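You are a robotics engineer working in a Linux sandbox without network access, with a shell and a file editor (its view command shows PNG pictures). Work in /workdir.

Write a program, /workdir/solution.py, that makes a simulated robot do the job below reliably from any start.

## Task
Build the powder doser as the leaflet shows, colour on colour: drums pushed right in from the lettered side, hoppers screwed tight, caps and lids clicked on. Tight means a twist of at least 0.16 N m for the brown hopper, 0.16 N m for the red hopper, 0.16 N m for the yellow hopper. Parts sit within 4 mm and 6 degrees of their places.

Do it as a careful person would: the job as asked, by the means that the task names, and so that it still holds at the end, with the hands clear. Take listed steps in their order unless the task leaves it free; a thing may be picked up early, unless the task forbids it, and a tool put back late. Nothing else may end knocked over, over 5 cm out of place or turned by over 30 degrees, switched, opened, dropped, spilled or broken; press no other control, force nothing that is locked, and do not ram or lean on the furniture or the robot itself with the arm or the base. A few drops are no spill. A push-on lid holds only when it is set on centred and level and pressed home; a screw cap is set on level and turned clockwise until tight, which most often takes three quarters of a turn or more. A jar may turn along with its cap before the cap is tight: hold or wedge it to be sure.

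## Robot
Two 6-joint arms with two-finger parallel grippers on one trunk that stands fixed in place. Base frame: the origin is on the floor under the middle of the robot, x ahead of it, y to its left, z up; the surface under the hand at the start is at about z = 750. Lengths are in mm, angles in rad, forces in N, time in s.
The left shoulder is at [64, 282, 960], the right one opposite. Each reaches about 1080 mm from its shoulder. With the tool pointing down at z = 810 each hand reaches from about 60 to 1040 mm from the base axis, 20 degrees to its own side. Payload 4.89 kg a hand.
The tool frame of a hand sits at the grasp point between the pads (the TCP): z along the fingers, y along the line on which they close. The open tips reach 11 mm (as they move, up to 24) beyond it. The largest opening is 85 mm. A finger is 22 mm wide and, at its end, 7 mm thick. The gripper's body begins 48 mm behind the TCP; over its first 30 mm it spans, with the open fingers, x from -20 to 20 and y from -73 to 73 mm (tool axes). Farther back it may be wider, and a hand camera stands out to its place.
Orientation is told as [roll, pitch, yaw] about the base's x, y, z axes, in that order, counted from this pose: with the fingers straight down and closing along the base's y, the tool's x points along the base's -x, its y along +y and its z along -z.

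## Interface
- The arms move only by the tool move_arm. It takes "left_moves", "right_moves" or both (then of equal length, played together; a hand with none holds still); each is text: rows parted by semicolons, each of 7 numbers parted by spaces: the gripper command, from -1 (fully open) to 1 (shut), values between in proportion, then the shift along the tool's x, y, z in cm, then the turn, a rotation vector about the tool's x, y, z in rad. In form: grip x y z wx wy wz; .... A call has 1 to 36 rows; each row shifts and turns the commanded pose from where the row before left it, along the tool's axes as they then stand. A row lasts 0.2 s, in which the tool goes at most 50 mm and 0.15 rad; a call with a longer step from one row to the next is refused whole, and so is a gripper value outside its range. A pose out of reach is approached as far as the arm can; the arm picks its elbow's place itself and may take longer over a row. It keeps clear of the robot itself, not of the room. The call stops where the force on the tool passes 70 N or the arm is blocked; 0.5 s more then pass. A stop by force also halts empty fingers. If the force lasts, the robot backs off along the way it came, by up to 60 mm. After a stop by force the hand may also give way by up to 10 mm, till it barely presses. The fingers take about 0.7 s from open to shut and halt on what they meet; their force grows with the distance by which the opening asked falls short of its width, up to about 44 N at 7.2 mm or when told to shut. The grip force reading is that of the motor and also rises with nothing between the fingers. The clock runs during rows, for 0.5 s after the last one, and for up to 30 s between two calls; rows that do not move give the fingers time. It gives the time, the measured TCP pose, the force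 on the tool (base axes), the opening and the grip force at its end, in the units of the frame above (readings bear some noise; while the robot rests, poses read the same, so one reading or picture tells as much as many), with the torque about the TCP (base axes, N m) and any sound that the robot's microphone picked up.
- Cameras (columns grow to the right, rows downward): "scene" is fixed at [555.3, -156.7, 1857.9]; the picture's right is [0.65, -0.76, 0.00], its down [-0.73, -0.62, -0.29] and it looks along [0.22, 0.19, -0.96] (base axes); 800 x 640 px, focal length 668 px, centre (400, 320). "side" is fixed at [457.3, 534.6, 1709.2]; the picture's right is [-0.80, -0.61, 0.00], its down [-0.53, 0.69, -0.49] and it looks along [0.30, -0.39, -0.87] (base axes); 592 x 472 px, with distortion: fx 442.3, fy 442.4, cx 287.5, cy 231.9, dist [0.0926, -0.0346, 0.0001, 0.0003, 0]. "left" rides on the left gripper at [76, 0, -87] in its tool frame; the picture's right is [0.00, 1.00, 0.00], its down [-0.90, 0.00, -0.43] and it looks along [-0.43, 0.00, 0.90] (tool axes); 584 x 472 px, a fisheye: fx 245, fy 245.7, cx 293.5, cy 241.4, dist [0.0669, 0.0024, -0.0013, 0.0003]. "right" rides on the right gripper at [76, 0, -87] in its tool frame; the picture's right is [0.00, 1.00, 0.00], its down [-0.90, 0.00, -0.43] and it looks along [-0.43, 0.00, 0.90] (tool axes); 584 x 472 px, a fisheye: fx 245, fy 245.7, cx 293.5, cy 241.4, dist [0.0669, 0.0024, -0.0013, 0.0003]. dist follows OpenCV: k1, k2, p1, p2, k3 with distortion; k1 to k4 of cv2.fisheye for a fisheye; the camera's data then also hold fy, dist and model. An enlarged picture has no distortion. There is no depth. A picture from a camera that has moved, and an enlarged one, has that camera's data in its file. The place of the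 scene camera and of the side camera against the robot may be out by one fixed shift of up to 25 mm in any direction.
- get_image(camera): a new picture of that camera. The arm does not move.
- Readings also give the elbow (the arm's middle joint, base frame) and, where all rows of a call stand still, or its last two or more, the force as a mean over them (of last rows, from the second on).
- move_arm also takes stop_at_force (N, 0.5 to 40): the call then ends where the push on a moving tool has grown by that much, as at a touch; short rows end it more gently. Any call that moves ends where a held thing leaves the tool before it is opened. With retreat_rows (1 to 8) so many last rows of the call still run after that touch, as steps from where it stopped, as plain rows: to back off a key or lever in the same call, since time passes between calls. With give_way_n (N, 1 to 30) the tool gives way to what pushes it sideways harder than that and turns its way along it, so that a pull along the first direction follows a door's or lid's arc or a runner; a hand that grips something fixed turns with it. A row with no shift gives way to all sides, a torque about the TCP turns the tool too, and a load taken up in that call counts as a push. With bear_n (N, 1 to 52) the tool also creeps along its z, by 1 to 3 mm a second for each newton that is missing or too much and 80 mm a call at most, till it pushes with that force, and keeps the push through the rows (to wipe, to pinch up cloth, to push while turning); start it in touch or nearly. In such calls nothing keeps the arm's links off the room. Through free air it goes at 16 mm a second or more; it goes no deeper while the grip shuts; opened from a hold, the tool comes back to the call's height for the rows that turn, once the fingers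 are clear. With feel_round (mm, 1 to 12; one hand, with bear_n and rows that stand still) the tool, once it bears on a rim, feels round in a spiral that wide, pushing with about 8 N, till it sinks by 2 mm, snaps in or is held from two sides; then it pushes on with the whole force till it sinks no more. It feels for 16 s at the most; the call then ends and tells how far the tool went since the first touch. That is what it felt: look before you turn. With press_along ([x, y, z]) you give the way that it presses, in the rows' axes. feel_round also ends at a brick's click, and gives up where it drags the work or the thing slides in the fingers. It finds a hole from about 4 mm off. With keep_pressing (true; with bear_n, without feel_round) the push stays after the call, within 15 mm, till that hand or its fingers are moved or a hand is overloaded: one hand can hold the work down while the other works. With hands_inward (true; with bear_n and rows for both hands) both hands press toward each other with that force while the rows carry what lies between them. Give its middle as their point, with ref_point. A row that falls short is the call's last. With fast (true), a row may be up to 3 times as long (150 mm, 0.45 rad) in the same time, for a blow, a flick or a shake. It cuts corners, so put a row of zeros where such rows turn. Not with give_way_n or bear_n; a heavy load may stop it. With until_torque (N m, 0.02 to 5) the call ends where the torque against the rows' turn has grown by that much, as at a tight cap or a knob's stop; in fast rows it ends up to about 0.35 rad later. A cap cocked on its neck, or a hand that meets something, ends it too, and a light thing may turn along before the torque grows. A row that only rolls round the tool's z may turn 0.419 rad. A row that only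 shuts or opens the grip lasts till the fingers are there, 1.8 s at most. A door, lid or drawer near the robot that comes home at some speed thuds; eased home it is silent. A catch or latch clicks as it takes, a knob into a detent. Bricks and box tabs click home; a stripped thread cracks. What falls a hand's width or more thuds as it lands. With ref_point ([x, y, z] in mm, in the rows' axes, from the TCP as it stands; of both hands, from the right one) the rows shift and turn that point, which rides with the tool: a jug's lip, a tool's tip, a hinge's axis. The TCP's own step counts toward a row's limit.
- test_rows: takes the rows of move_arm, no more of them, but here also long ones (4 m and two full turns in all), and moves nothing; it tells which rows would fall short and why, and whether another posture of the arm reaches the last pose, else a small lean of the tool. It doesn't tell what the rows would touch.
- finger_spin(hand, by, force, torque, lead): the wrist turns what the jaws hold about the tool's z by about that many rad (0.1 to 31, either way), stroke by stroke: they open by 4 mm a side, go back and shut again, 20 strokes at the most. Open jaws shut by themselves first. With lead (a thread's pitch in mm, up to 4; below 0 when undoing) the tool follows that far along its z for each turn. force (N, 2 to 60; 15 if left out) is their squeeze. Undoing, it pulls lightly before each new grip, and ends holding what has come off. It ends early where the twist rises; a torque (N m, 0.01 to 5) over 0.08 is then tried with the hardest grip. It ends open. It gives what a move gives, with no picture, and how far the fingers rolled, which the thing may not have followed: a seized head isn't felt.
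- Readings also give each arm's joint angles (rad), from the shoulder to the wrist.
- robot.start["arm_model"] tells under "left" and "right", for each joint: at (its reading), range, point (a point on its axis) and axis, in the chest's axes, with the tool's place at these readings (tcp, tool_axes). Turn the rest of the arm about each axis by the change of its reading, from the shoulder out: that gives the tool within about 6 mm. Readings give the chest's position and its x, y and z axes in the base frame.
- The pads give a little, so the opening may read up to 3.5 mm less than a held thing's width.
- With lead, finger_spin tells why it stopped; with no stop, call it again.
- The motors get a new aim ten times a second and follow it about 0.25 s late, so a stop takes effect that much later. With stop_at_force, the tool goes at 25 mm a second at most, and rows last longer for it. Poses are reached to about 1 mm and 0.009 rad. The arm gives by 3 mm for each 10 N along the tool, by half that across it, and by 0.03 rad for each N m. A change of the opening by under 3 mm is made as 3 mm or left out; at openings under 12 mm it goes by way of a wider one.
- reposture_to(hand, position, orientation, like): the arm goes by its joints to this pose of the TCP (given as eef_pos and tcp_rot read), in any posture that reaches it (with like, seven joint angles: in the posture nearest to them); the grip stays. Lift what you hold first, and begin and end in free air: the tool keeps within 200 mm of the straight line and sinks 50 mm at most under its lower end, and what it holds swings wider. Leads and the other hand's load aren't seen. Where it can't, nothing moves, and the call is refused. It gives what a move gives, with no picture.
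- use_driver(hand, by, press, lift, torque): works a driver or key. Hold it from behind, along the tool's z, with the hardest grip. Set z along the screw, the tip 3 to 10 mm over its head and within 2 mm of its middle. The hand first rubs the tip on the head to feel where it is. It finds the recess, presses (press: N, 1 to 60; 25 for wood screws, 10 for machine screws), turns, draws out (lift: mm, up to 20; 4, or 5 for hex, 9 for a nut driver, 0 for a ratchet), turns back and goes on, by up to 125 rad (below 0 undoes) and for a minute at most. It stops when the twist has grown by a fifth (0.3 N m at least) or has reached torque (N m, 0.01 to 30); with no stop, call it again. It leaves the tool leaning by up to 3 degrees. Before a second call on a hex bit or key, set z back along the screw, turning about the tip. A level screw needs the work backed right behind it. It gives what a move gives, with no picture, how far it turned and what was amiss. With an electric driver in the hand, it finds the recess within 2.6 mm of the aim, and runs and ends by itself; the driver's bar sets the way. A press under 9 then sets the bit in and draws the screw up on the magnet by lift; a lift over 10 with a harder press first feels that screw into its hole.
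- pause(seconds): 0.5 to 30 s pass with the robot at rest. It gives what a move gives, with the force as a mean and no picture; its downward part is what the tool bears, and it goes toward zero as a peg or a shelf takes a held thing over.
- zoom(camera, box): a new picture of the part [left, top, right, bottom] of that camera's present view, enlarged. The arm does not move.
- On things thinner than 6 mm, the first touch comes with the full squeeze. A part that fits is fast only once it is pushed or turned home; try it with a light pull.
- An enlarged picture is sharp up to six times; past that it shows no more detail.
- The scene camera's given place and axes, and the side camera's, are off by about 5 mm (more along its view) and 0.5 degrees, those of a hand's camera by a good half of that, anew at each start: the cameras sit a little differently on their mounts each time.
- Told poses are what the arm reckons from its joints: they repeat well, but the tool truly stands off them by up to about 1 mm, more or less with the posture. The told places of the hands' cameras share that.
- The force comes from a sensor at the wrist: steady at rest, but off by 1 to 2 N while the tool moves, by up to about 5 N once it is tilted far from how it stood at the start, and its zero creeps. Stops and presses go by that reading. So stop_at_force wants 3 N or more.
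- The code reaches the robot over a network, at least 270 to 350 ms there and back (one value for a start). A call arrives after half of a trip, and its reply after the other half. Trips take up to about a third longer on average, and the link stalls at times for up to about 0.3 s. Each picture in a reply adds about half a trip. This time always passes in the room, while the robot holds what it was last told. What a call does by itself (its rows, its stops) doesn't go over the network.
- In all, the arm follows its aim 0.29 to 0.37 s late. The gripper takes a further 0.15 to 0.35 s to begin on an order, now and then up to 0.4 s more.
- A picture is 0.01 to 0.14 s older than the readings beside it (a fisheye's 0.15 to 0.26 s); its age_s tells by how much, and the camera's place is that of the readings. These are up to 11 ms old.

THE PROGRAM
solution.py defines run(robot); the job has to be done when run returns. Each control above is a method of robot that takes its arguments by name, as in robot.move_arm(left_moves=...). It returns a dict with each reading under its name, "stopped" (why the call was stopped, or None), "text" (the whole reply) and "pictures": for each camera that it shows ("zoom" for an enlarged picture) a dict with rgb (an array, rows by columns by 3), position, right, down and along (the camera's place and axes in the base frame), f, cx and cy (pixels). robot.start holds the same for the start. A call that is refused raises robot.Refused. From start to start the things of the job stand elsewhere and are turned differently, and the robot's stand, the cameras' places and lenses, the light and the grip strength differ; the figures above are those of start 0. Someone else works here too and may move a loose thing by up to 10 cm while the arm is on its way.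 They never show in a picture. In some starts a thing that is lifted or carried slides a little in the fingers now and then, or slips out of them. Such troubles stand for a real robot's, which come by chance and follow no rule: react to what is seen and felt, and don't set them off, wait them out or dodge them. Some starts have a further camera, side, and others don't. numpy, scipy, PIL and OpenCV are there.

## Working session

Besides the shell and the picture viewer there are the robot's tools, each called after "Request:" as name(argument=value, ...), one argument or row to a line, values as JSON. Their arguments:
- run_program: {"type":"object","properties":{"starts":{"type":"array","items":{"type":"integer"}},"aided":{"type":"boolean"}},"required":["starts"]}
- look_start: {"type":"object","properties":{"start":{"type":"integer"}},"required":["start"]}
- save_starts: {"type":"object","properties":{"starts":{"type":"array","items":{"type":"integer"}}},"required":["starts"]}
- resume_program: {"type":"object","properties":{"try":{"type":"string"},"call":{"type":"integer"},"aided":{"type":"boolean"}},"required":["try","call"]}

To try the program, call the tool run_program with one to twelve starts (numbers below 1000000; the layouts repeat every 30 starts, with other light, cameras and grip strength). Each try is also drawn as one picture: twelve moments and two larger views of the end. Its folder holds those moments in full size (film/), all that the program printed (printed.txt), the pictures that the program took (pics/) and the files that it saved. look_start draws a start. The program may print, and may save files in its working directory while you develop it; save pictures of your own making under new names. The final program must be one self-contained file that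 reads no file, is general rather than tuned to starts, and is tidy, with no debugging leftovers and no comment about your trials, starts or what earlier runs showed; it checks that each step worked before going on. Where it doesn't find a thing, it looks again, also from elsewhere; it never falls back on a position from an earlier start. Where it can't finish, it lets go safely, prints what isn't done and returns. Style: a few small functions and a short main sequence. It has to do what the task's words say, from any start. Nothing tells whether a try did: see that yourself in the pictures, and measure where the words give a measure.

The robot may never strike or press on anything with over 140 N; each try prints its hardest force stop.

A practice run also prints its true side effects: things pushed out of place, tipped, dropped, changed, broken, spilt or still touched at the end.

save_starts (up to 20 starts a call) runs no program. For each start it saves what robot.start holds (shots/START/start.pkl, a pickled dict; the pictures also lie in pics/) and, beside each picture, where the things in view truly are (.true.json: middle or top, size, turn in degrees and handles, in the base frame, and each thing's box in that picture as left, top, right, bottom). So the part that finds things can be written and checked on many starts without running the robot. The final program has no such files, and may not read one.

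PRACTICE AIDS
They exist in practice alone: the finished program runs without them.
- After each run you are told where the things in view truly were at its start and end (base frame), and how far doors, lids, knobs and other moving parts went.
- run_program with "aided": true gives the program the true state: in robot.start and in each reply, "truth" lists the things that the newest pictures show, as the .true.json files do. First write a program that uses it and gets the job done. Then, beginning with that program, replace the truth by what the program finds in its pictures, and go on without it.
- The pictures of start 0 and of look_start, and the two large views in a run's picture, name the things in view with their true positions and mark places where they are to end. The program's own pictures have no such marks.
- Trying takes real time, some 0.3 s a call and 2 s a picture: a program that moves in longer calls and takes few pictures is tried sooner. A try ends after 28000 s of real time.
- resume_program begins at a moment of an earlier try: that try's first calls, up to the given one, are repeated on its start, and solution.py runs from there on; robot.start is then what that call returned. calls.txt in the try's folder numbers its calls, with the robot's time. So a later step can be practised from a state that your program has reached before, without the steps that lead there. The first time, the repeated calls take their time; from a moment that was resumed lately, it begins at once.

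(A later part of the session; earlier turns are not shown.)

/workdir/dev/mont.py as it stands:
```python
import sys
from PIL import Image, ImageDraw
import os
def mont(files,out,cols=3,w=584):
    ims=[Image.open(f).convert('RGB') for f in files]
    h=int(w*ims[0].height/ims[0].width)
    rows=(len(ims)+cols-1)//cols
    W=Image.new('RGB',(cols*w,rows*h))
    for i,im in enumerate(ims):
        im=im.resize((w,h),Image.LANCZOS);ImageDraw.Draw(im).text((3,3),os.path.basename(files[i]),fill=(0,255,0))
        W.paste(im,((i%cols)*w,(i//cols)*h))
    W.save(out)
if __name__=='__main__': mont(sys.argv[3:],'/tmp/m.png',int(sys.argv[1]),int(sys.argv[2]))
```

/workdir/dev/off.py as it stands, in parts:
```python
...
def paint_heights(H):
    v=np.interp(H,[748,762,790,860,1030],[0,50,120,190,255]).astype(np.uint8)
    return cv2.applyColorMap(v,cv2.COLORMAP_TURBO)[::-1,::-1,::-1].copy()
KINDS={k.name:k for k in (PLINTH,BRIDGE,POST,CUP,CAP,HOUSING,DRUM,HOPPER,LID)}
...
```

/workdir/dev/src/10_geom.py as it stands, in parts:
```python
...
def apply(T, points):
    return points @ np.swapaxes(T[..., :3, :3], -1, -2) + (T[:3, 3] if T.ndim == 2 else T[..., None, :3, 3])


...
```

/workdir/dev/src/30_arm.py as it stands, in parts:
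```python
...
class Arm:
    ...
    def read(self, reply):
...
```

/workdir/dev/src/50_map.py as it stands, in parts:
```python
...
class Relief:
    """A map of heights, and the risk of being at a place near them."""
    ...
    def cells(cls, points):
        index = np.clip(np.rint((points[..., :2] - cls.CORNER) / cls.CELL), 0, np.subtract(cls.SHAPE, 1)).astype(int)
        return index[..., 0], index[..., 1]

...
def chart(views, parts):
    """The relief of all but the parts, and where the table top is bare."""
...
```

View /workdir/runs/033_start4/film.png

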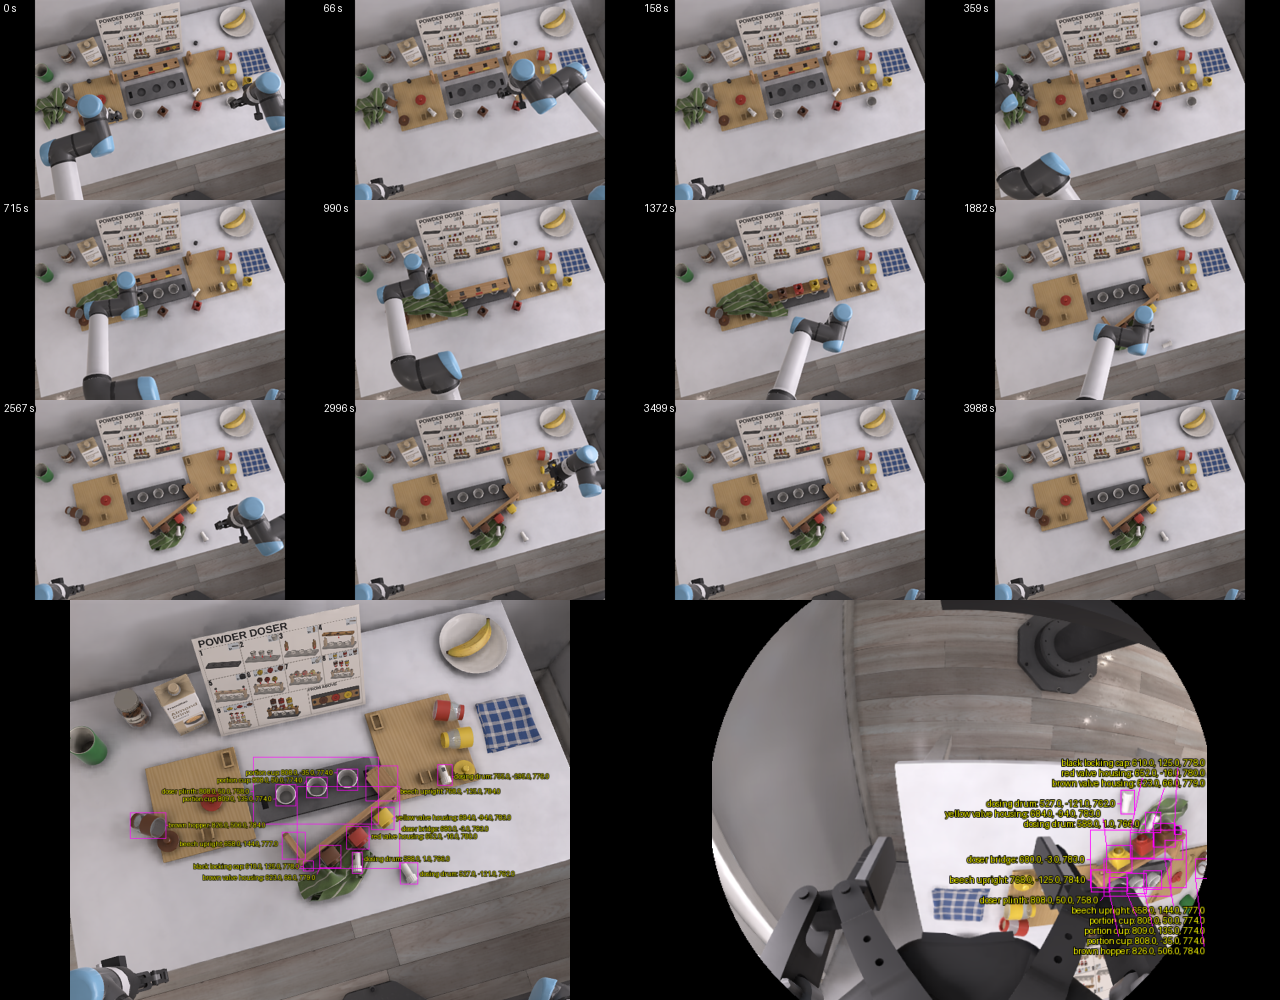

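```bash
cd /workdir; sed -n 56,72p runs/033_start4/log.txt | cut -c1-200; cat > dev/pics.py <<'E'
import sys,glob,os
sys.path.insert(0,'/workdir/dev')
from mont import mont
run=sys.argv[1];cols=int(sys.argv[2]);w=int(sys.argv[3])
fs=sorted(glob.glob(f'/workdir/runs/{run}/pics/*zoom.png'),key=lambda p:int(os.path.basename(p).split('_')[0]))
mont([fs[int(i)] for i in sys.argv[4:]],'/tmp/m.png',cols,w)
E
python dev/pics.py 033_start4 4 330 62 63 64 65 66 67 68 69
```

```text
   335 c159 p62 STEP advance cup 85.0 wall 777 cpu 92
   345 c163 p64   examine cup r0.58 n2 [974.7 531.1 749.1] [ 0.6 -0.4 -4. ] moved 1.1 true-err [-0.4 -0.1 -1. ]
   345 c163 p64   cost plan 1.4
   351 c165 p65   refit cup True r0.49 n267 moved [ 0.1 -0.4 -0. ] 0.0 true-err [-0.3 -0.5 -1. ]
   359 c168 p65   clasp left cup gap 53.6/53.4 lean 0.26 [972.7 533.2 794.4] F [ 1.3  0.1 -0.2]
   361 c170 p66   in hand cup r0.52 slid [-0.3 -0.2  0.3] [ 0.1 -0.8 -0. ] true-err [ 0.4 -0.9 -1.2]
   361 c170 p66   cost join 0.1
   361 c170 p66   outlook [0. 0. 0.] lean 0.25
   366 c172 p67   in hand cup r0.50 slid [-0.4  0.2  0.2] [-0.  -0.1  0. ] true-err [ 0.6 -0.  -1.3]
   366 c172 p67   refit plinth True r0.47 n469 moved [ 0.4 -0.3 -0.1] 0.2 true-err [-0.5  0.  -0.5]
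   368 c174 p68   in hand cup r0.47 slid [ 0.3  0.1 -0.4] [-0.   0.1  0. ] true-err [-0.  -0.4 -1.4]
   368 c174 p68   refit plinth True r0.45 n851 moved [ 0.2 -0.1 -0.3] 0.1 true-err [-0.3 -0.1 -0.7]
   375 c177 p68   feel join True short [0.1 0.4 2.9] F [ 1.4 -0.1 -0.5] lean 0.25 [-0.11  0.33  0.15]
   386 c183 p70   refit plinth True r0.41 n457 moved [-0.8 -0.1  0.1] 0.1 true-err [-1.  -0.2 -0.6]
   386 c183 p70   examine cup r0.63 n2 [809.1 134.9 755.2] [-0.7  0.1 45.2] moved 1.1 true-err [-1.1  0.1 -0.9]
   386 c183 p70   seat cup out/aside/angle [-0.16  0.29  0.69] fast True
   386 c183 p70 STEP advance cup -85.0 wall 963 cpu 94
```

View /tmp/m.png

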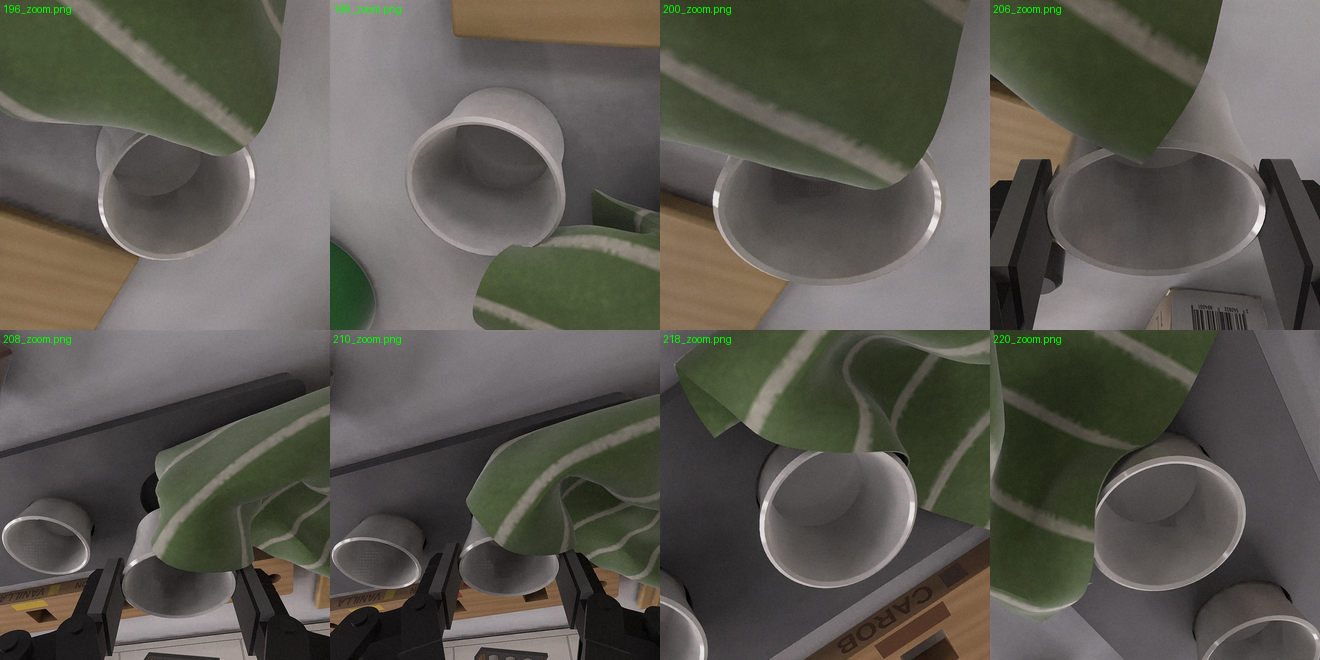

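```bash
cd /workdir; export OMP_NUM_THREADS=1; cat > /tmp/a.py <<'E'
exec(open('/workdir/dev/off.py').read())
c=np.load('/workdir/runs/033_start4/chart.npz');H=c['ground'].copy()
parts=pickle.load(open('/workdir/runs/033_start4/parts.pkl','rb'))
im=paint_heights(H)
for n,p,T in parts:
    if T is None: continue
    i,j=Relief.cells(apply(T,KINDS[n].solid.edges[0]));im[549-i,849-j]=255
im=im[60:460,60:500]
im=cv2.resize(im,None,fx=1.6,fy=1.6,interpolation=cv2.INTER_NEAREST)
sc=cv2.imread('/workdir/shots/4/pics/000_scene.png')[...,::-1]
sc=cv2.resize(sc[150:450,0:300],(640,640),interpolation=cv2.INTER_CUBIC)
cv2.imwrite('/tmp/m.png',np.hstack([im,sc])[...,::-1])
E
python /tmp/a.py; ls shots/4/pics
```

```text
000_left.json
000_left.png
000_left.true.json
000_right.json
000_right.png
000_right.true.json
000_scene.json
000_scene.png
000_scene.true.json
000_side.json
000_side.png
000_side.true.json
```

View /tmp/m.png

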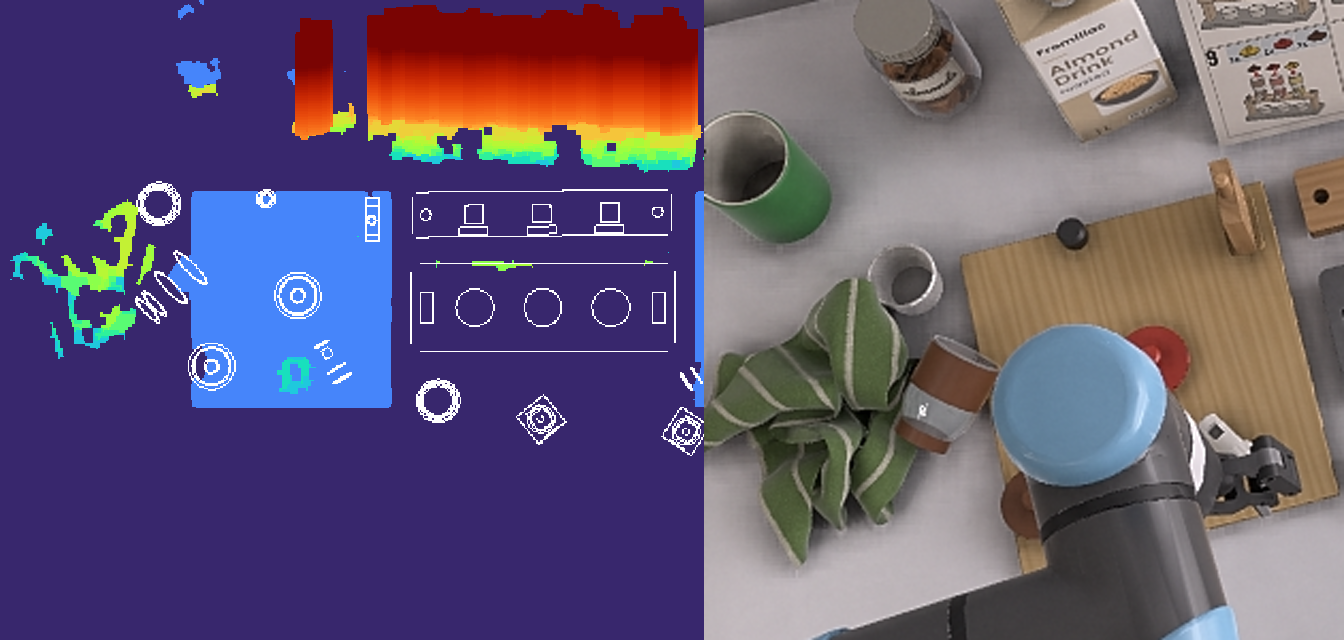

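```bash
cd /workdir; python - <<'E'
import cv2,numpy as np,glob,json
f=cv2.imread('runs/033_start4/film/03_359s.png');print(f.shape)
a=cv2.resize(f[150:400,0:250],(584,584),interpolation=cv2.INTER_CUBIC)
b=cv2.imread('runs/033_start4/pics/206_zoom.png');c=cv2.imread('runs/033_start4/pics/208_zoom.png');d=cv2.imread('runs/033_start4/pics/196_zoom.png')
cv2.imwrite('/tmp/m.png',np.vstack([np.hstack([a,d]),np.hstack([b,c])]))
for n in (196,198,200,206,208):
    j=json.load(open(f'runs/033_start4/pics/{n}_zoom.json'));print(n,np.round(j['position']),np.round(j['right'],2),np.round(j['along'],2))
E
```

```text
(400, 640, 3)
196 [888. 590. 947.] [0.83 0.49 0.26] [ 0.47 -0.38 -0.8 ]
198 [930. 430. 942.] [-0.97  0.02 -0.22] [ 0.19  0.6  -0.78]
200 [924. 631. 907.] [0.9  0.44 0.01] [ 0.29 -0.58 -0.76]
206 [930. 620. 899.] [0.9  0.43 0.01] [ 0.29 -0.58 -0.76]
208 [714. 161. 911.] [ 0.26  0.97 -0.  ] [ 0.62 -0.17 -0.77]
```

View /tmp/m.png

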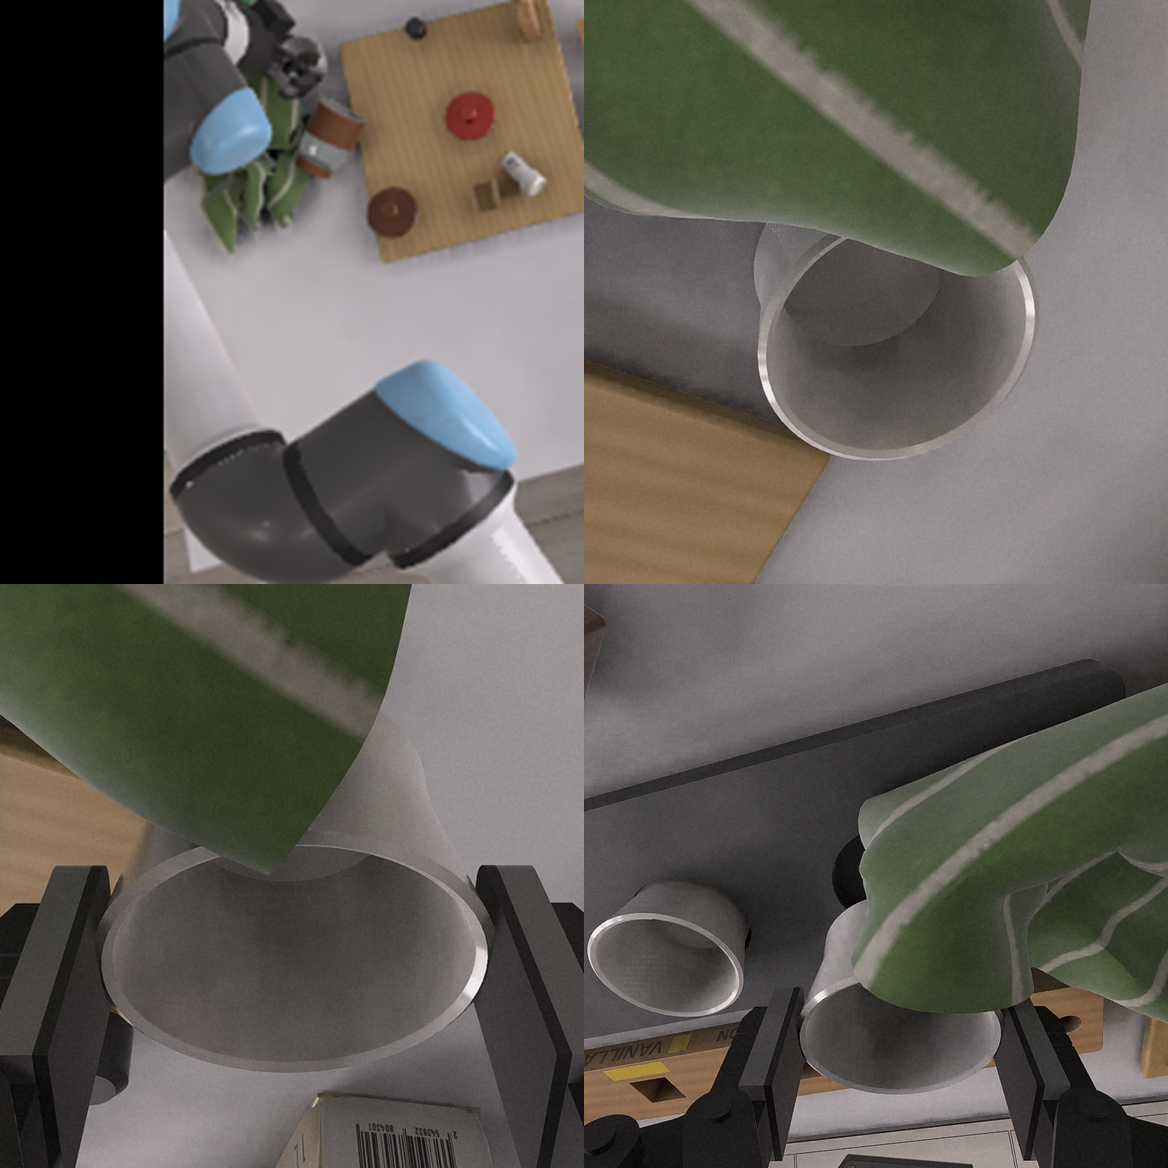

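```bash
cd /workdir
grep -n "STEP\|MISHAP\|BUG\|force\|thud" runs/033_start5/log.txt | cut -c1-220
```

```text
1:     0 c0 p0 STEP survey  wall 0 cpu 3
18:   151 c90 p42 STEP draw_near plinth 0 wall 534 cpu 86
19:   151 c90 p42 STEP <lambda>  wall 534 cpu 86
21:   189 c94 p44 STEP draw_near bridge 0 wall 567 cpu 86
22:   189 c94 p44 STEP advance cup 0.0 wall 568 cpu 87
26:   208 c103 p47 MISHAP the fingers missed the cup and shut to 0 mm
44:   283 c140 p61 STEP advance cup 85.0 wall 693 cpu 94
60:   329 c165 p69 STEP advance cup -85.0 wall 752 cpu 96
76:   378 c190 p77 STEP advance upright 145.0 wall 823 cpu 98
105:   460 c235 p91 STEP advance upright -145.0 wall 939 cpu 102
121:   508 c261 p99 STEP advance bridge 0 wall 998 cpu 104
137:   563 c287 p107 STEP advance cap 145.0 wall 1067 cpu 106
163:   635 c325 p118 STEP advance cap -145.0 wall 1181 cpu 108
187:   710 c363 p129 STEP advance red housing 0.0 wall 1293 cpu 111
205:   770 c390 p137 STEP advance brown housing 85.0 wall 1392 cpu 115
224:   854 c422 p148 STEP advance yellow housing -85.0 wall 1548 cpu 121
242:   913 c448 p156 STEP advance drum 0.0 wall 1638 cpu 124
267:  1036 c504 p169 STEP advance drum 85.0 wall 1902 cpu 129
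292:  1158 c560 p182 STEP advance drum -85.0 wall 2199 cpu 133
317:  1288 c619 p195 STEP advance red hopper 0.0 wall 2505 cpu 137
337:  1399 c657 p205      finger_spin {'hand': 'left', 'by': 7, 'force': 30, 'torque': 0.3, 'lead': 3} None fingers rolled: 6.999 | strokes: 4
338:  1425 c658 p205      finger_spin {'hand': 'left', 'by': 7, 'force': 30, 'torque': 0.3, 'lead': 3} the twist at the wrist rose to the torque asked for fingers rolled: 2.251 | strokes: 4
343:  1443 c667 p207 STEP advance brown hopper 85.0 wall 2984 cpu 141
366:  1572 c709 p217      finger_spin {'hand': 'left', 'by': 7, 'force': 30, 'torque': 0.3, 'lead': 3} None fingers rolled: 6.999 | strokes: 4
367:  1599 c710 p217      finger_spin {'hand': 'left', 'by': 7, 'force': 30, 'torque': 0.3, 'lead': 3} the twist at the wrist rose to the torque asked for fingers rolled: 2.513 | strokes: 4
372:  1616 c719 p219 STEP advance yellow hopper -85.0 wall 3530 cpu 145
392:  1724 c754 p229      finger_spin {'hand': 'right', 'by': 7, 'force': 30, 'torque': 0.3, 'lead': 3} None fingers rolled: 6.999 | strokes: 4
393:  1750 c755 p229      finger_spin {'hand': 'right', 'by': 7, 'force': 30, 'torque': 0.3, 'lead': 3} the twist at the wrist rose to the torque asked for fingers rolled: 2.583 | strokes: 4
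398:  1768 c764 p231 STEP advance red lid 0.0 wall 3920 cpu 149
422:  1839 c800 p242 STEP advance brown lid 85.0 wall 4022 cpu 152
446:  1910 c838 p253 STEP advance yellow lid -85.0 wall 4135 cpu 155
470:  1981 c875 p264 STEP advance drum 0.0 wall 4248 cpu 157
501:  2146 c942 p278 STEP advance drum 85.0 wall 4585 cpu 160
516:  2216 c970 p286 STEP advance drum -85.0 wall 4709 cpu 163
532:  2423 c1073 p335 MISHAP the drum is not to be seen
547:  2606 c1173 p382 MISHAP there is no safe way to get at it
557:  2823 c1282 p433 MISHAP the drum is not where it was
567:  3016 c1385 p482 MISHAP the drum is not where it was
577:  3218 c1490 p532 MISHAP the drum is not where it was
589:  3260 c1511 p538 MISHAP the yellow housing is not where it was
607:  3450 c1618 p585 MISHAP there is no safe way to get at it
610:  3461 c1624 p587 MISHAP there is no safe way to get at it
611:  3461 c1624 p587 STEP withdraw  wall 6182 cpu 274
```

```bash
cd /workdir; sed -n '22,30p;292,317p;372,398p;470,533p' runs/033_start5/log.txt | cut -c1-200
```

```text
   189 c94 p44 STEP advance cup 0.0 wall 568 cpu 87
   197 c98 p46   examine cup r0.65 n2 [604.4  24.3 748.9] [ 0.2 -0.1  3.9] moved 1.5 true-err [ 0.3  0.2 -1.2]
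   197 c98 p46   cost plan 0.0
   201 c100 p47   refit cup True r0.62 n276 moved [-0.2 -0.1 -0. ] 0.0 true-err [ 0.1  0.1 -1.2]
   208 c103 p47 MISHAP the fingers missed the cup and shut to 0 mm
   217 c109 p49   examine cup r0.14 n2 [592.1  29.7 781.8] [-13.1  32.9  -8. ] moved 63.1 true-err [52.1 27.5 28.5]
   238 c117 p53   sight cup white 0.48@[550   5 767] 0.16@[ 638 -114  783] 0.15@[543  47 770] 0.15@[ 586 -134  783]
   248 c121 p55   examine cup r0.63 n2 [550.1   5.7 749. ] [ 0.4 -0.1  4.1] moved 2.1 true-err [ 0.   0.6 -1.1]
   248 c121 p55   cost plan 0.0
  1158 c560 p182 STEP advance drum -85.0 wall 2199 cpu 133
  1170 c565 p184   examine drum r0.76 n2 [ 572.4 -286.7  762. ] [ 0.2  4.5 98.6] moved 0.8 true-err [ 0.8 -0.5 -0.9]
  1170 c565 p184   cost plan 0.9
  1177 c567 p185   refit drum True r0.77 n201 moved [ 0.1 -0.3 -0. ] 0.0 true-err [ 0.9 -0.8 -0.9]
  1183 c570 p185   clasp right drum gap 25.7/26.4 lean 0.07 [ 573.5 -295.3  778.7] F [ 0.3 -0.9 -0.5]
  1185 c572 p186   in hand drum r0.65 slid [ 0.1 -0.5 -0.7] [-0. -0. -0.] true-err [ 1.  -0.5 -0.3]
  1185 c572 p186   cost join 0.8
  1185 c572 p186   outlook [-75.   0.  70.] lean 0.01
  1194 c575 p187   refit bridge True r0.59 n160 moved [ 0.8  1.3 -0. ] 0.8 true-err [ 2.8  0.4 -0.1]
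  1201 c578 p187   clasp left bridge gap 55.9/56.0 lean 0.40 [714.6 205.3 857.8] F [-3.4 -0.1  1.9]
  1203 c580 p188   in hand drum r0.80 slid [-1.   0.3  0.2] [ 0.   0.1 -0.1] true-err [ 1.  -0.7 -1.2]
  1203 c580 p188   refit yellow housing True r0.60 n263 moved [ 1.7 -0.6  0. ] 0.8 true-err [ 1.5 -0.7 -0.9]
  1207 c583 p189   in hand drum r0.78 slid [-0.1  0.   0.2] [ 0.  -0.1 -0. ] true-err [ 0.7 -1.  -0.9]
  1207 c583 p189   refit yellow housing True r0.58 n373 moved [ 0.4 -0.   0. ] 0.0 true-err [ 1.8 -0.7 -0.9]
  1216 c586 p189   feel join False short [ 0.4 -0.5 -0.6] F [ 0.2 -0.1 -1.9] lean 0.00 [10.65  1.11  0.09]
  1233 c595 p191   refit yellow housing True r0.42 n656 moved [-1.7 -0.5 -0. ] 0.7 true-err [ 3.1 -0.2  0.1]
  1233 c595 p191   examine drum r0.74 n2 [703.8 -36.1 867.1] [-0.1 -2.7  4.6] moved 4.7 true-err [ 1.1 -0.2 -0.4]
  1233 c595 p191   seat drum out/aside/angle [11.42  0.55  2.73] fast False
  1244 c598 p192   refit bridge True r0.63 n158 moved [-0.1  0.2  0.2] 0.2 true-err [2.7 0.6 0.1]
  1252 c601 p192   clasp left bridge gap 55.9/56.0 lean 0.39 [713.9 205.1 858.7] F [-3.5 -0.8  1.9]
  1253 c603 p193   refit yellow housing True r0.69 n322 moved [-0.6 -0.5 -0.1] 0.6 true-err [ 1.7 -1.5  0.1]
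  1273 c612 p193   did pinch right drum True [-0.2   0.55  0.05]
  1288 c619 p195   refit yellow housing True r0.68 n597 moved [-0.9  0.3 -0.5] 0.0 true-err [ 0.8 -1.2 -0.4]
  1288 c619 p195   examine drum r0.73 n2 [713.9 -35.1 867.7] [-0.2 -0.   4.9] moved 4.8 true-err [ 1.2 -0.2 -0.3]
  1288 c619 p195   seat drum out/aside/angle [-0.04  0.13  0.46] fast True
  1288 c619 p195 STEP advance red hopper 0.0 wall 2505 cpu 137
  1616 c719 p219 STEP advance yellow hopper -85.0 wall 3530 cpu 145
  1629 c724 p221   examine yellow hopper r0.69 n2 [ 718.8 -404.7  787.7] [ 90.7  15.6 137.1] moved 27.4 
  1629 c724 p221   cost plan 1.4
  1634 c726 p222   refit yellow hopper True r0.61 n479 moved [-0.1 -0.5 -0. ] 0.6 
  1642 c729 p222   clasp right yellow hopper gap 55.6/56.4 lean 0.79 [ 754.4 -365.   794.9] F [-0.2 -2.8 -0.8]
  1644 c731 p223   in hand yellow hopper r0.84 slid [ 0.2 -0.4  1.2] [-0.  -1.1  0. ] 
  1644 c731 p223   cost join 0.6
  1644 c731 p223   outlook [0. 0. 0.] lean 0.76
  1649 c733 p224   in hand yellow hopper r0.77 slid [ 0.6 -0.1 -0.1] [-0.1 -0.5  0.1] 
  1649 c733 p224   refit yellow housing True r0.60 n254 moved [-0.3  2.2 -0.1] 0.4 true-err [ 0.5 -1.1 -0.2]
  1652 c735 p225   in hand yellow hopper r0.82 slid [-0.2  0.2 -0. ] [-0.1  0.1  0.1] 
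  1652 c735 p225   refit yellow housing True r0.59 n442 moved [ 0.2  0.2 -0.1] 0.0 true-err [ 0.6 -0.9 -0.3]
  1656 c737 p225   feel join False short [ 0.  -0.4  2.2] F [-1.   2.1  0.5] lean 0.76 [4.18 0.33 0.17]
  1668 c743 p227   refit yellow housing True r0.49 n209 moved [-0.2 -0.9  0. ] 0.1 true-err [ 1.4 -0.8 -0.3]
  1668 c743 p227   examine yellow hopper r0.65 n2 [735.2 -34.3 889.6] [  0.3   0.1 124.6] moved 0.9 
  1668 c743 p227   seat yellow hopper out/aside/angle [4.4  0.25 0.34] fast False
  1668 c743 p227   cost screw 0.0
  1678 c746 p228   refit bridge True r0.69 n157 moved [-0.9  1.9  0.2] 0.5 true-err [1.6 0.5 0.5]
  1686 c749 p228   clasp left bridge gap 55.9/56.0 lean 0.40 [713.5 203.9 858.5] F [-4.9 -0.7  2. ]
  1687 c751 p229   refit yellow hopper True r0.65 n393 moved [ 0.8 -1.5 -0. ] 0.0 
  1724 c754 p229      finger_spin {'hand': 'right', 'by': 7, 'force': 30, 'torque': 0.3, 'lead': 3} None fingers rolled: 6.999 | strokes: 4
  1750 c755 p229      finger_spin {'hand': 'right', 'by': 7, 'force': 30, 'torque': 0.3, 'lead': 3} the twist at the wrist rose to the torque asked for fingers rolled: 2.583 | strokes: 4
  1754 c757 p229   did screw right yellow hopper True [0.   1.86 0.01]
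  1768 c764 p231   refit yellow housing True r0.57 n189 moved [-0.8 -0.9  0. ] 1.4 true-err [ 0.4  0.2 -0.1]
  1768 c764 p231   examine yellow hopper r0.71 n2 [734.6 -34.1 885.1] [  0.1  -0.1 126.6] moved 0.8 
  1768 c764 p231   seat yellow hopper out/aside/angle [-0.28  1.33  0.14] fast True
  1768 c764 p231 STEP advance red lid 0.0 wall 3920 cpu 149
  1981 c875 p264 STEP advance drum 0.0 wall 4248 cpu 157
  1999 c880 p266   refit red housing True r0.53 n423 moved [ 1.6 -1.4 -0.2] 0.6 true-err [0.2 0.1 0.6]
  1999 c880 p266   examine drum r0.57 n2 [703.8  50.2 867.6] [0.2 6.6 2.4] moved 11.4 true-err [ 1.  -0.4 -1.6]
  1999 c880 p266   seat drum out/aside/angle [1.59 2.2  6.69] fast True
  1999 c880 p266   cost poke 1.0
  2009 c883 p267   refit bridge True r0.69 n165 moved [ 0.2 -2.7  0.3] 0.4 true-err [ 1.8 -2.2  0.8]
  2017 c886 p267   clasp right bridge gap 55.9/56.0 lean 0.40 [ 741.8 -102.   858.4] F [-1.9  1.  -2.6]
  2019 c888 p268   refit red housing True r-1.00 n32 moved [0. 0. 0.] 0.0 true-err [-0.6 -2.6  0.8]
  2027 c891 p268   feel poke False short [-0.8  0.4 -0.1] F [-1.9 -0.4  2.6] lean 0.80 
  2030 c893 p268   did poke left drum True [0.   2.2  0.12]
  2047 c900 p270   refit red housing True r0.44 n350 moved [ 1.1  1.6 -0. ] 1.3 true-err [ 0.4 -1.   0.8]
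  2047 c900 p270   examine drum r0.58 n2 [706.1  50.3 867.3] [0.4 6.5 3.1] moved 4.1 true-err [ 0.4 -0.1 -1.8]
  2047 c900 p270   seat drum out/aside/angle [0.44 2.64 6.58] fast True
  2047 c900 p270   cost poke 1.0
  2057 c903 p271   refit bridge True r0.69 n165 moved [ 1.1  0.6 -0.1] 0.4 true-err [ 2.8 -1.6  0.7]
  2066 c907 p271   clasp right bridge gap 55.9/56.0 lean 0.40 [ 741.5 -103.2  858.8] F [-1.3  1.6 -2.3]
  2067 c909 p272   refit red housing True r-1.00 n32 moved [0. 0. 0.] 0.0 true-err [ 1.5 -0.5  0.7]
  2076 c913 p272   feel poke True short [-1.9 -0.2  1.1] F [-3.6 -0.5  2. ] lean 0.80 
  2080 c915 p272   did poke left drum True [0.   2.64 0.11]
  2098 c922 p274   refit red housing True r0.48 n337 moved [-0.8 -0.1 -0.1] 0.5 true-err [ 0.7 -0.6  0.6]
  2098 c922 p274   examine drum r0.57 n2 [706.6  50.3 867.3] [0.5 6.4 3.5] moved 0.6 true-err [ 0.9 -0.1 -1.8]
  2098 c922 p274   seat drum out/aside/angle [0.19 2.42 6.5 ] fast True
  2098 c922 p274   cost poke 1.0
  2108 c925 p275   refit bridge True r0.72 n161 moved [-1.3  0.3 -0.3] 0.6 true-err [ 1.5 -1.4  0.4]
  2115 c928 p275   clasp right bridge gap 55.9/56.0 lean 0.40 [ 742.4 -101.5  859. ] F [-4.  0.  0.]
  2117 c930 p276   refit red housing True r-1.00 n32 moved [0. 0. 0.] 0.0 true-err [-0.6 -0.4  0.3]
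  2125 c933 p276   feel poke False short [ 0.5 -0.3  0.3] F [-2.5 -0.2  2.6] lean 0.79 
  2128 c935 p276   did poke left drum True [-0.    2.42  0.11]
  2146 c942 p278   refit red housing True r0.51 n425 moved [0.9 0.7 0.3] 1.3 true-err [0.2 0.4 0.6]
  2146 c942 p278   examine drum r0.76 n2 [706.3  50.5 868. ] [ 0.5 -0.   5.1] moved 11.2 true-err [0.6 0.4 0.1]
  2146 c942 p278   seat drum out/aside/angle [-0.01  0.54  1.05] fast True
  2146 c942 p278 STEP advance drum 85.0 wall 4585 cpu 160
  2157 c946 p280   refit brown housing True r0.59 n380 moved [ 1.6  0.  -0.1] 0.1 true-err [0.5 0.1 0.3]
  2165 c948 p281   refit brown housing True r0.55 n488 moved [ 0.1 -0.   0. ] 0.2 true-err [0.6 0.1 0.4]
  2170 c950 p282   refit brown housing True r0.51 n620 moved [ 0.1 -0.1  0. ] 0.4 true-err [ 0.6 -0.   0.4]
  2170 c950 p282   examine drum r0.75 n4 [694.5 134.5 868.3] [180.   -0.6   4.6] moved 314.1 true-err [-0.2 -0.7  0.4]
  2170 c950 p282   seat drum out/aside/angle [3.27 0.17 1.35] fast True
  2170 c950 p282   cost poke 1.0
  2178 c953 p283   refit bridge True r0.76 n160 moved [ 0.   0.9 -0.2] 0.1 true-err [ 1.5 -0.5  0.2]
  2185 c956 p283   clasp right bridge gap 55.9/56.0 lean 0.40 [ 742.5 -100.3  857.7] F [-3.1  1.4 -2.3]
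  2187 c958 p284   refit brown housing True r-1.00 n32 moved [0. 0. 0.] 0.0 true-err [-0.4  0.8  0.3]
  2196 c961 p284   feel poke False short [ 0.3 -0.3 -0. ] F [-2.5 -0.2  2.6] lean 0.80 
  2199 c963 p284   did poke left drum True [-0.    0.17  0.02]
  2216 c970 p286   refit brown housing True r0.48 n358 moved [ 0.9 -0.3 -0.1] 1.3 true-err [0.5 0.6 0.2]
  2216 c970 p286   examine drum r0.73 n2 [698.6 135.3 867.6] [180.   -0.4   5.8] moved 4.4 true-err [ 0.9  0.4 -0.4]
  2216 c970 p286   seat drum out/aside/angle [0.   0.63 1.36] fast True
  2216 c970 p286 STEP advance drum -85.0 wall 4709 cpu 163
  2233 c975 p288   refit yellow housing True r0.41 n366 moved [1.  0.1 0.2] 0.7 true-err [-0.8 -1.8 -0.4]
  2240 c977 p289   refit yellow housing True r0.50 n565 moved [1.3 0.7 0.3] 1.2 true-err [ 0.5 -1.  -0.1]
  2240 c977 p289   examine drum r0.32 n3 [714.7 -34.6 866.6] [-0.1  0.3  5.5] moved 1.6 true-err [28.   2.4  1.6]
  2256 c985 p293   sight drum white 0.22@[733  47 766] 0.20@[ 763 -118  739] 0.20@[ 678 -106  747] 0.15@[667 -13 748]
  2270 c989 p295   refit yellow housing True r-1.00 n10 moved [0. 0. 0.] 0.0 true-err [ 0.5 -1.  -0.1]
  2270 c989 p295   examine drum r0.24 n2 [ 785.1 -120.4  749.3] [-153.8    4.4 -179.1] moved 294.6 true-err [  77.8  -84.5 -116.5]
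  2281 c993 p297   refit yellow housing True r-1.00 n10 moved [0. 0. 0.] 0.0 true-err [ 0.5 -1.  -0.1]
  2281 c993 p297   examine drum r0.16 n2 [ 679.7 -117.2  744.6] [-141.    -9.3   99.9] moved 6.3 true-err [ -19.1  -71.2 -118.7]
  2374 c1060 p329   sight drum white 0.35@[928 -25 771] 0.34@[939 236 757] 0.34@[ 933 -134  761] 0.31@[936 124 763] 0.30@[938 -65 755]
  2392 c1064 p331   refit yellow housing True r-1.00 n10 moved [0. 0. 0.] 0.0 true-err [ 0.5 -1.  -0.1]
  2392 c1064 p331   examine drum r0.31 n2 [927.9 -20.4 772.9] [-79.6   3.9 -91.9] moved 275.9 true-err [211.6 -81.8 -95.8]
  2408 c1069 p333   refit yellow housing True r-1.00 n10 moved [0. 0. 0.] 0.0 true-err [ 0.5 -1.  -0.1]
  2417 c1071 p334   refit yellow housing True r-1.00 n10 moved [0. 0. 0.] 0.0 true-err [ 0.5 -1.  -0.1]
  2423 c1073 p335   refit yellow housing True r-1.00 n10 moved [0. 0. 0.] 0.0 true-err [ 0.5 -1.  -0.1]
  2423 c1073 p335   examine drum r0.30 n4 [940.3 246.  757.4] [132.9  -0.3 -93.9] moved 10.8 true-err [ 231.6   99.7 -110.6]
  2423 c1073 p335 MISHAP the drum is not to be seen
  2441 c1080 p337   refit yellow housing True r0.51 n373 moved [ 0.8 -0.  -0.5] 0.4 true-err [ 1.3 -1.  -0.6]
```

```bash
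cd /workdir; ls runs/033_start5/pics | sed -n '600,606p'; sed -n '533,612p' runs/033_start5/log.txt | grep -v "r-1.00" | cut -c1-170 | tail -42; tail -5 runs/033_start5/printed.txt | cut -c1-600
```

```text
1537_zoom.png
1539_zoom.json
1539_zoom.png
153_zoom.json
153_zoom.png
1541_zoom.json
1541_zoom.png
  3074 c1407 p492   examine drum r0.15 n2 [ 669.8 -116.2  758.3] [115.7   8.8  86.2] moved 147.1 true-err [ -26.5  -70.  -108.2]
  3085 c1411 p494   examine drum r0.31 n2 [ 723.5 -129.4  755.2] [-125.6    1.3  179.1] moved 218.4 true-err [  16.2  -93.3 -110. ]
  3177 c1478 p526   sight drum white 0.37@[ 932 -134  763] 0.34@[934 -25 763] 0.33@[941 181 769] 0.30@[937 126 762]
  3193 c1482 p528   examine drum r0.26 n2 [ 924.8 -135.   775.2] [72.5  6.9 86.2] moved 188.7 true-err [228.5 -88.8 -91.1]
  3209 c1488 p531   examine drum r0.29 n3 [938.7 -11.4 756.8] [115.3  14.2 -91.6] moved 27.9 true-err [ 222.4  -72.5 -113.7]
  3209 c1488 p531   cost plan 3.7
  3218 c1490 p532   refit drum False r0.21 n140 moved [1.7 0.6 0. ] 0.7 true-err [19.4  0.3  0.4]
  3218 c1490 p532 MISHAP the drum is not where it was
  3228 c1496 p534   examine drum r0.80 n2 [688.  -37.5 862.5] [ 20.1 -11.6   6.1] moved 227.8 true-err [ 1.  -0.4 -0.4]
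  3228 c1496 p534   cost plan 1.9
  3234 c1498 p535   refit drum True r0.72 n176 moved [-0.3 -0.4 -0.1] 0.2 true-err [ 0.7 -0.8 -0.5]
  3241 c1501 p535   clasp right drum gap 25.7/26.4 lean 0.58 [669.9 -46.5 877.7] F [ 0.4  0.6 -2.6]
  3243 c1503 p536   in hand drum r0.73 slid [-0.2 -0.3  0.8] [-0.  -0.5 -0. ] true-err [ 0.9 -0.6 -0.5]
  3243 c1503 p536   cost join 0.9
  3243 c1503 p536   outlook [0. 0. 0.] lean 0.25
  3251 c1506 p537   refit bridge True r0.75 n148 moved [-0.6  0.7 -0.3] 0.2 true-err [ 0.9  0.2 -0.1]
  3258 c1509 p537   clasp left bridge gap 55.9/56.0 lean 0.40 [713.8 204.5 856.7] F [-3.2 -0.6  0.4]
  3260 c1511 p538   in hand drum r0.70 slid [-0.6  0.3  0.2] [-0.  -0.2 -0.1] true-err [ 1.4 -0.2 -1. ]
  3260 c1511 p538   refit yellow housing False r0.27 n125 moved [-1.   0.1 -0. ] 0.2 true-err [46.6  2.7  0.4]
  3260 c1511 p538 MISHAP the yellow housing is not where it was
  3264 c1514 p539   in hand drum r0.70 slid [-0.8 -1.   0.3] [-0.  0.  0.] true-err [ 1.3 -0.1 -1.2]
  3264 c1514 p539   set down drum None
  3264 c1514 p539   cost set_down 0.0
  3276 c1519 p539   feel set_down True short [-0.  -0.3 22.5] F [ 1.4 -0.3 -1.8] lean 0.16 
  3291 c1526 p541   examine plinth r0.53 n2 [725.7  52.1 749.3] [0.  0.3 5.3] moved 0.9 true-err [-0.3  0.1 -0.7]
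  3298 c1530 p543   refit plinth True r0.57 n532 moved [1.3 0.2 0.1] 0.5 true-err [ 1.   0.3 -0.6]
  3298 c1530 p543   examine bridge r0.69 n2 [727.4  52.2 835.3] [-0.1  1.7  5.3] moved 2.9 true-err [ 0.6  0.2 -0.7]
  3298 c1530 p543   seat bridge out/aside/angle [-0.11  0.83  1.78] fast True
  3313 c1535 p545   refit bridge True r0.81 n401 moved [ 1.4 -0.6 -0.1] 1.6 true-err [ 1.8 -0.4 -0.8]
  3313 c1535 p545   examine yellow housing r0.20 n2 [725.5 -32.6 864.8] [ 24.5  22.1 -83.8] moved 169.0 true-err [179.9  53.6 104.4]
  3325 c1541 p548   cost look 4.2
  3333 c1543 p549   sight housing yellow 0.06@[777 -75 791] 0.05@[813 -72 784]
  3428 c1610 p581   sight housing yellow 0.41@[540 -92 772] 0.25@[526 -15 789] 0.17@[ 971 -126  797] 0.15@[ 942 -126  793] 0.11@[1017 -498  768]
  3442 c1614 p583   examine yellow housing r0.53 n2 [ 542.9 -106.6  771.2] [-83.6  -0.6   9.4] moved 1.8 true-err [ 0.4  0.1 -0.2]
  3450 c1618 p585   examine yellow housing r0.64 n2 [ 542.9 -106.5  770.8] [-83.7   0.1   9.4] moved 1.3 true-err [ 0.4  0.2 -0.6]
  3450 c1618 p585   cost plan 30.9
  3450 c1618 p585 MISHAP there is no safe way to get at it
  3461 c1624 p587   examine yellow housing r0.59 n2 [ 543.  -106.6  770.8] [-83.5   0.1   9.8] moved 0.7 true-err [ 0.5  0.  -0.5]
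  3461 c1624 p587   cost plan 30.8
  3461 c1624 p587 MISHAP there is no safe way to get at it
  3461 c1624 p587 STEP withdraw  wall 6182 cpu 274
  3467 c1626 p587 END wall 6187 cpu 274 mem 301
Trying again: the drum is not where it was
Trying again: the yellow housing is not where it was
Trying again: there is no safe way to get at it
Trying again: there is no safe way to get at it
Not done: drum
```

```bash
cd /workdir; cat runs/033_start5/pics/1539_zoom.json | head -c 600; echo; ls runs/033_start5/pics | grep -c true; python dev/pics.py 033_start5 4 330 194 203 205 215 218 227 229 230 262 263 286 287
```

```text
{"position": [574.0, -464.2, 1132.8], "right": [0.0024, 0.9699, -0.2434], "down": [0.9023, 0.1027, 0.4187], "along": [0.4312, -0.2207, -0.8749], "f": 466.3, "cx": 291.8, "cy": 368.5, "age_s": 0.215}
0
```

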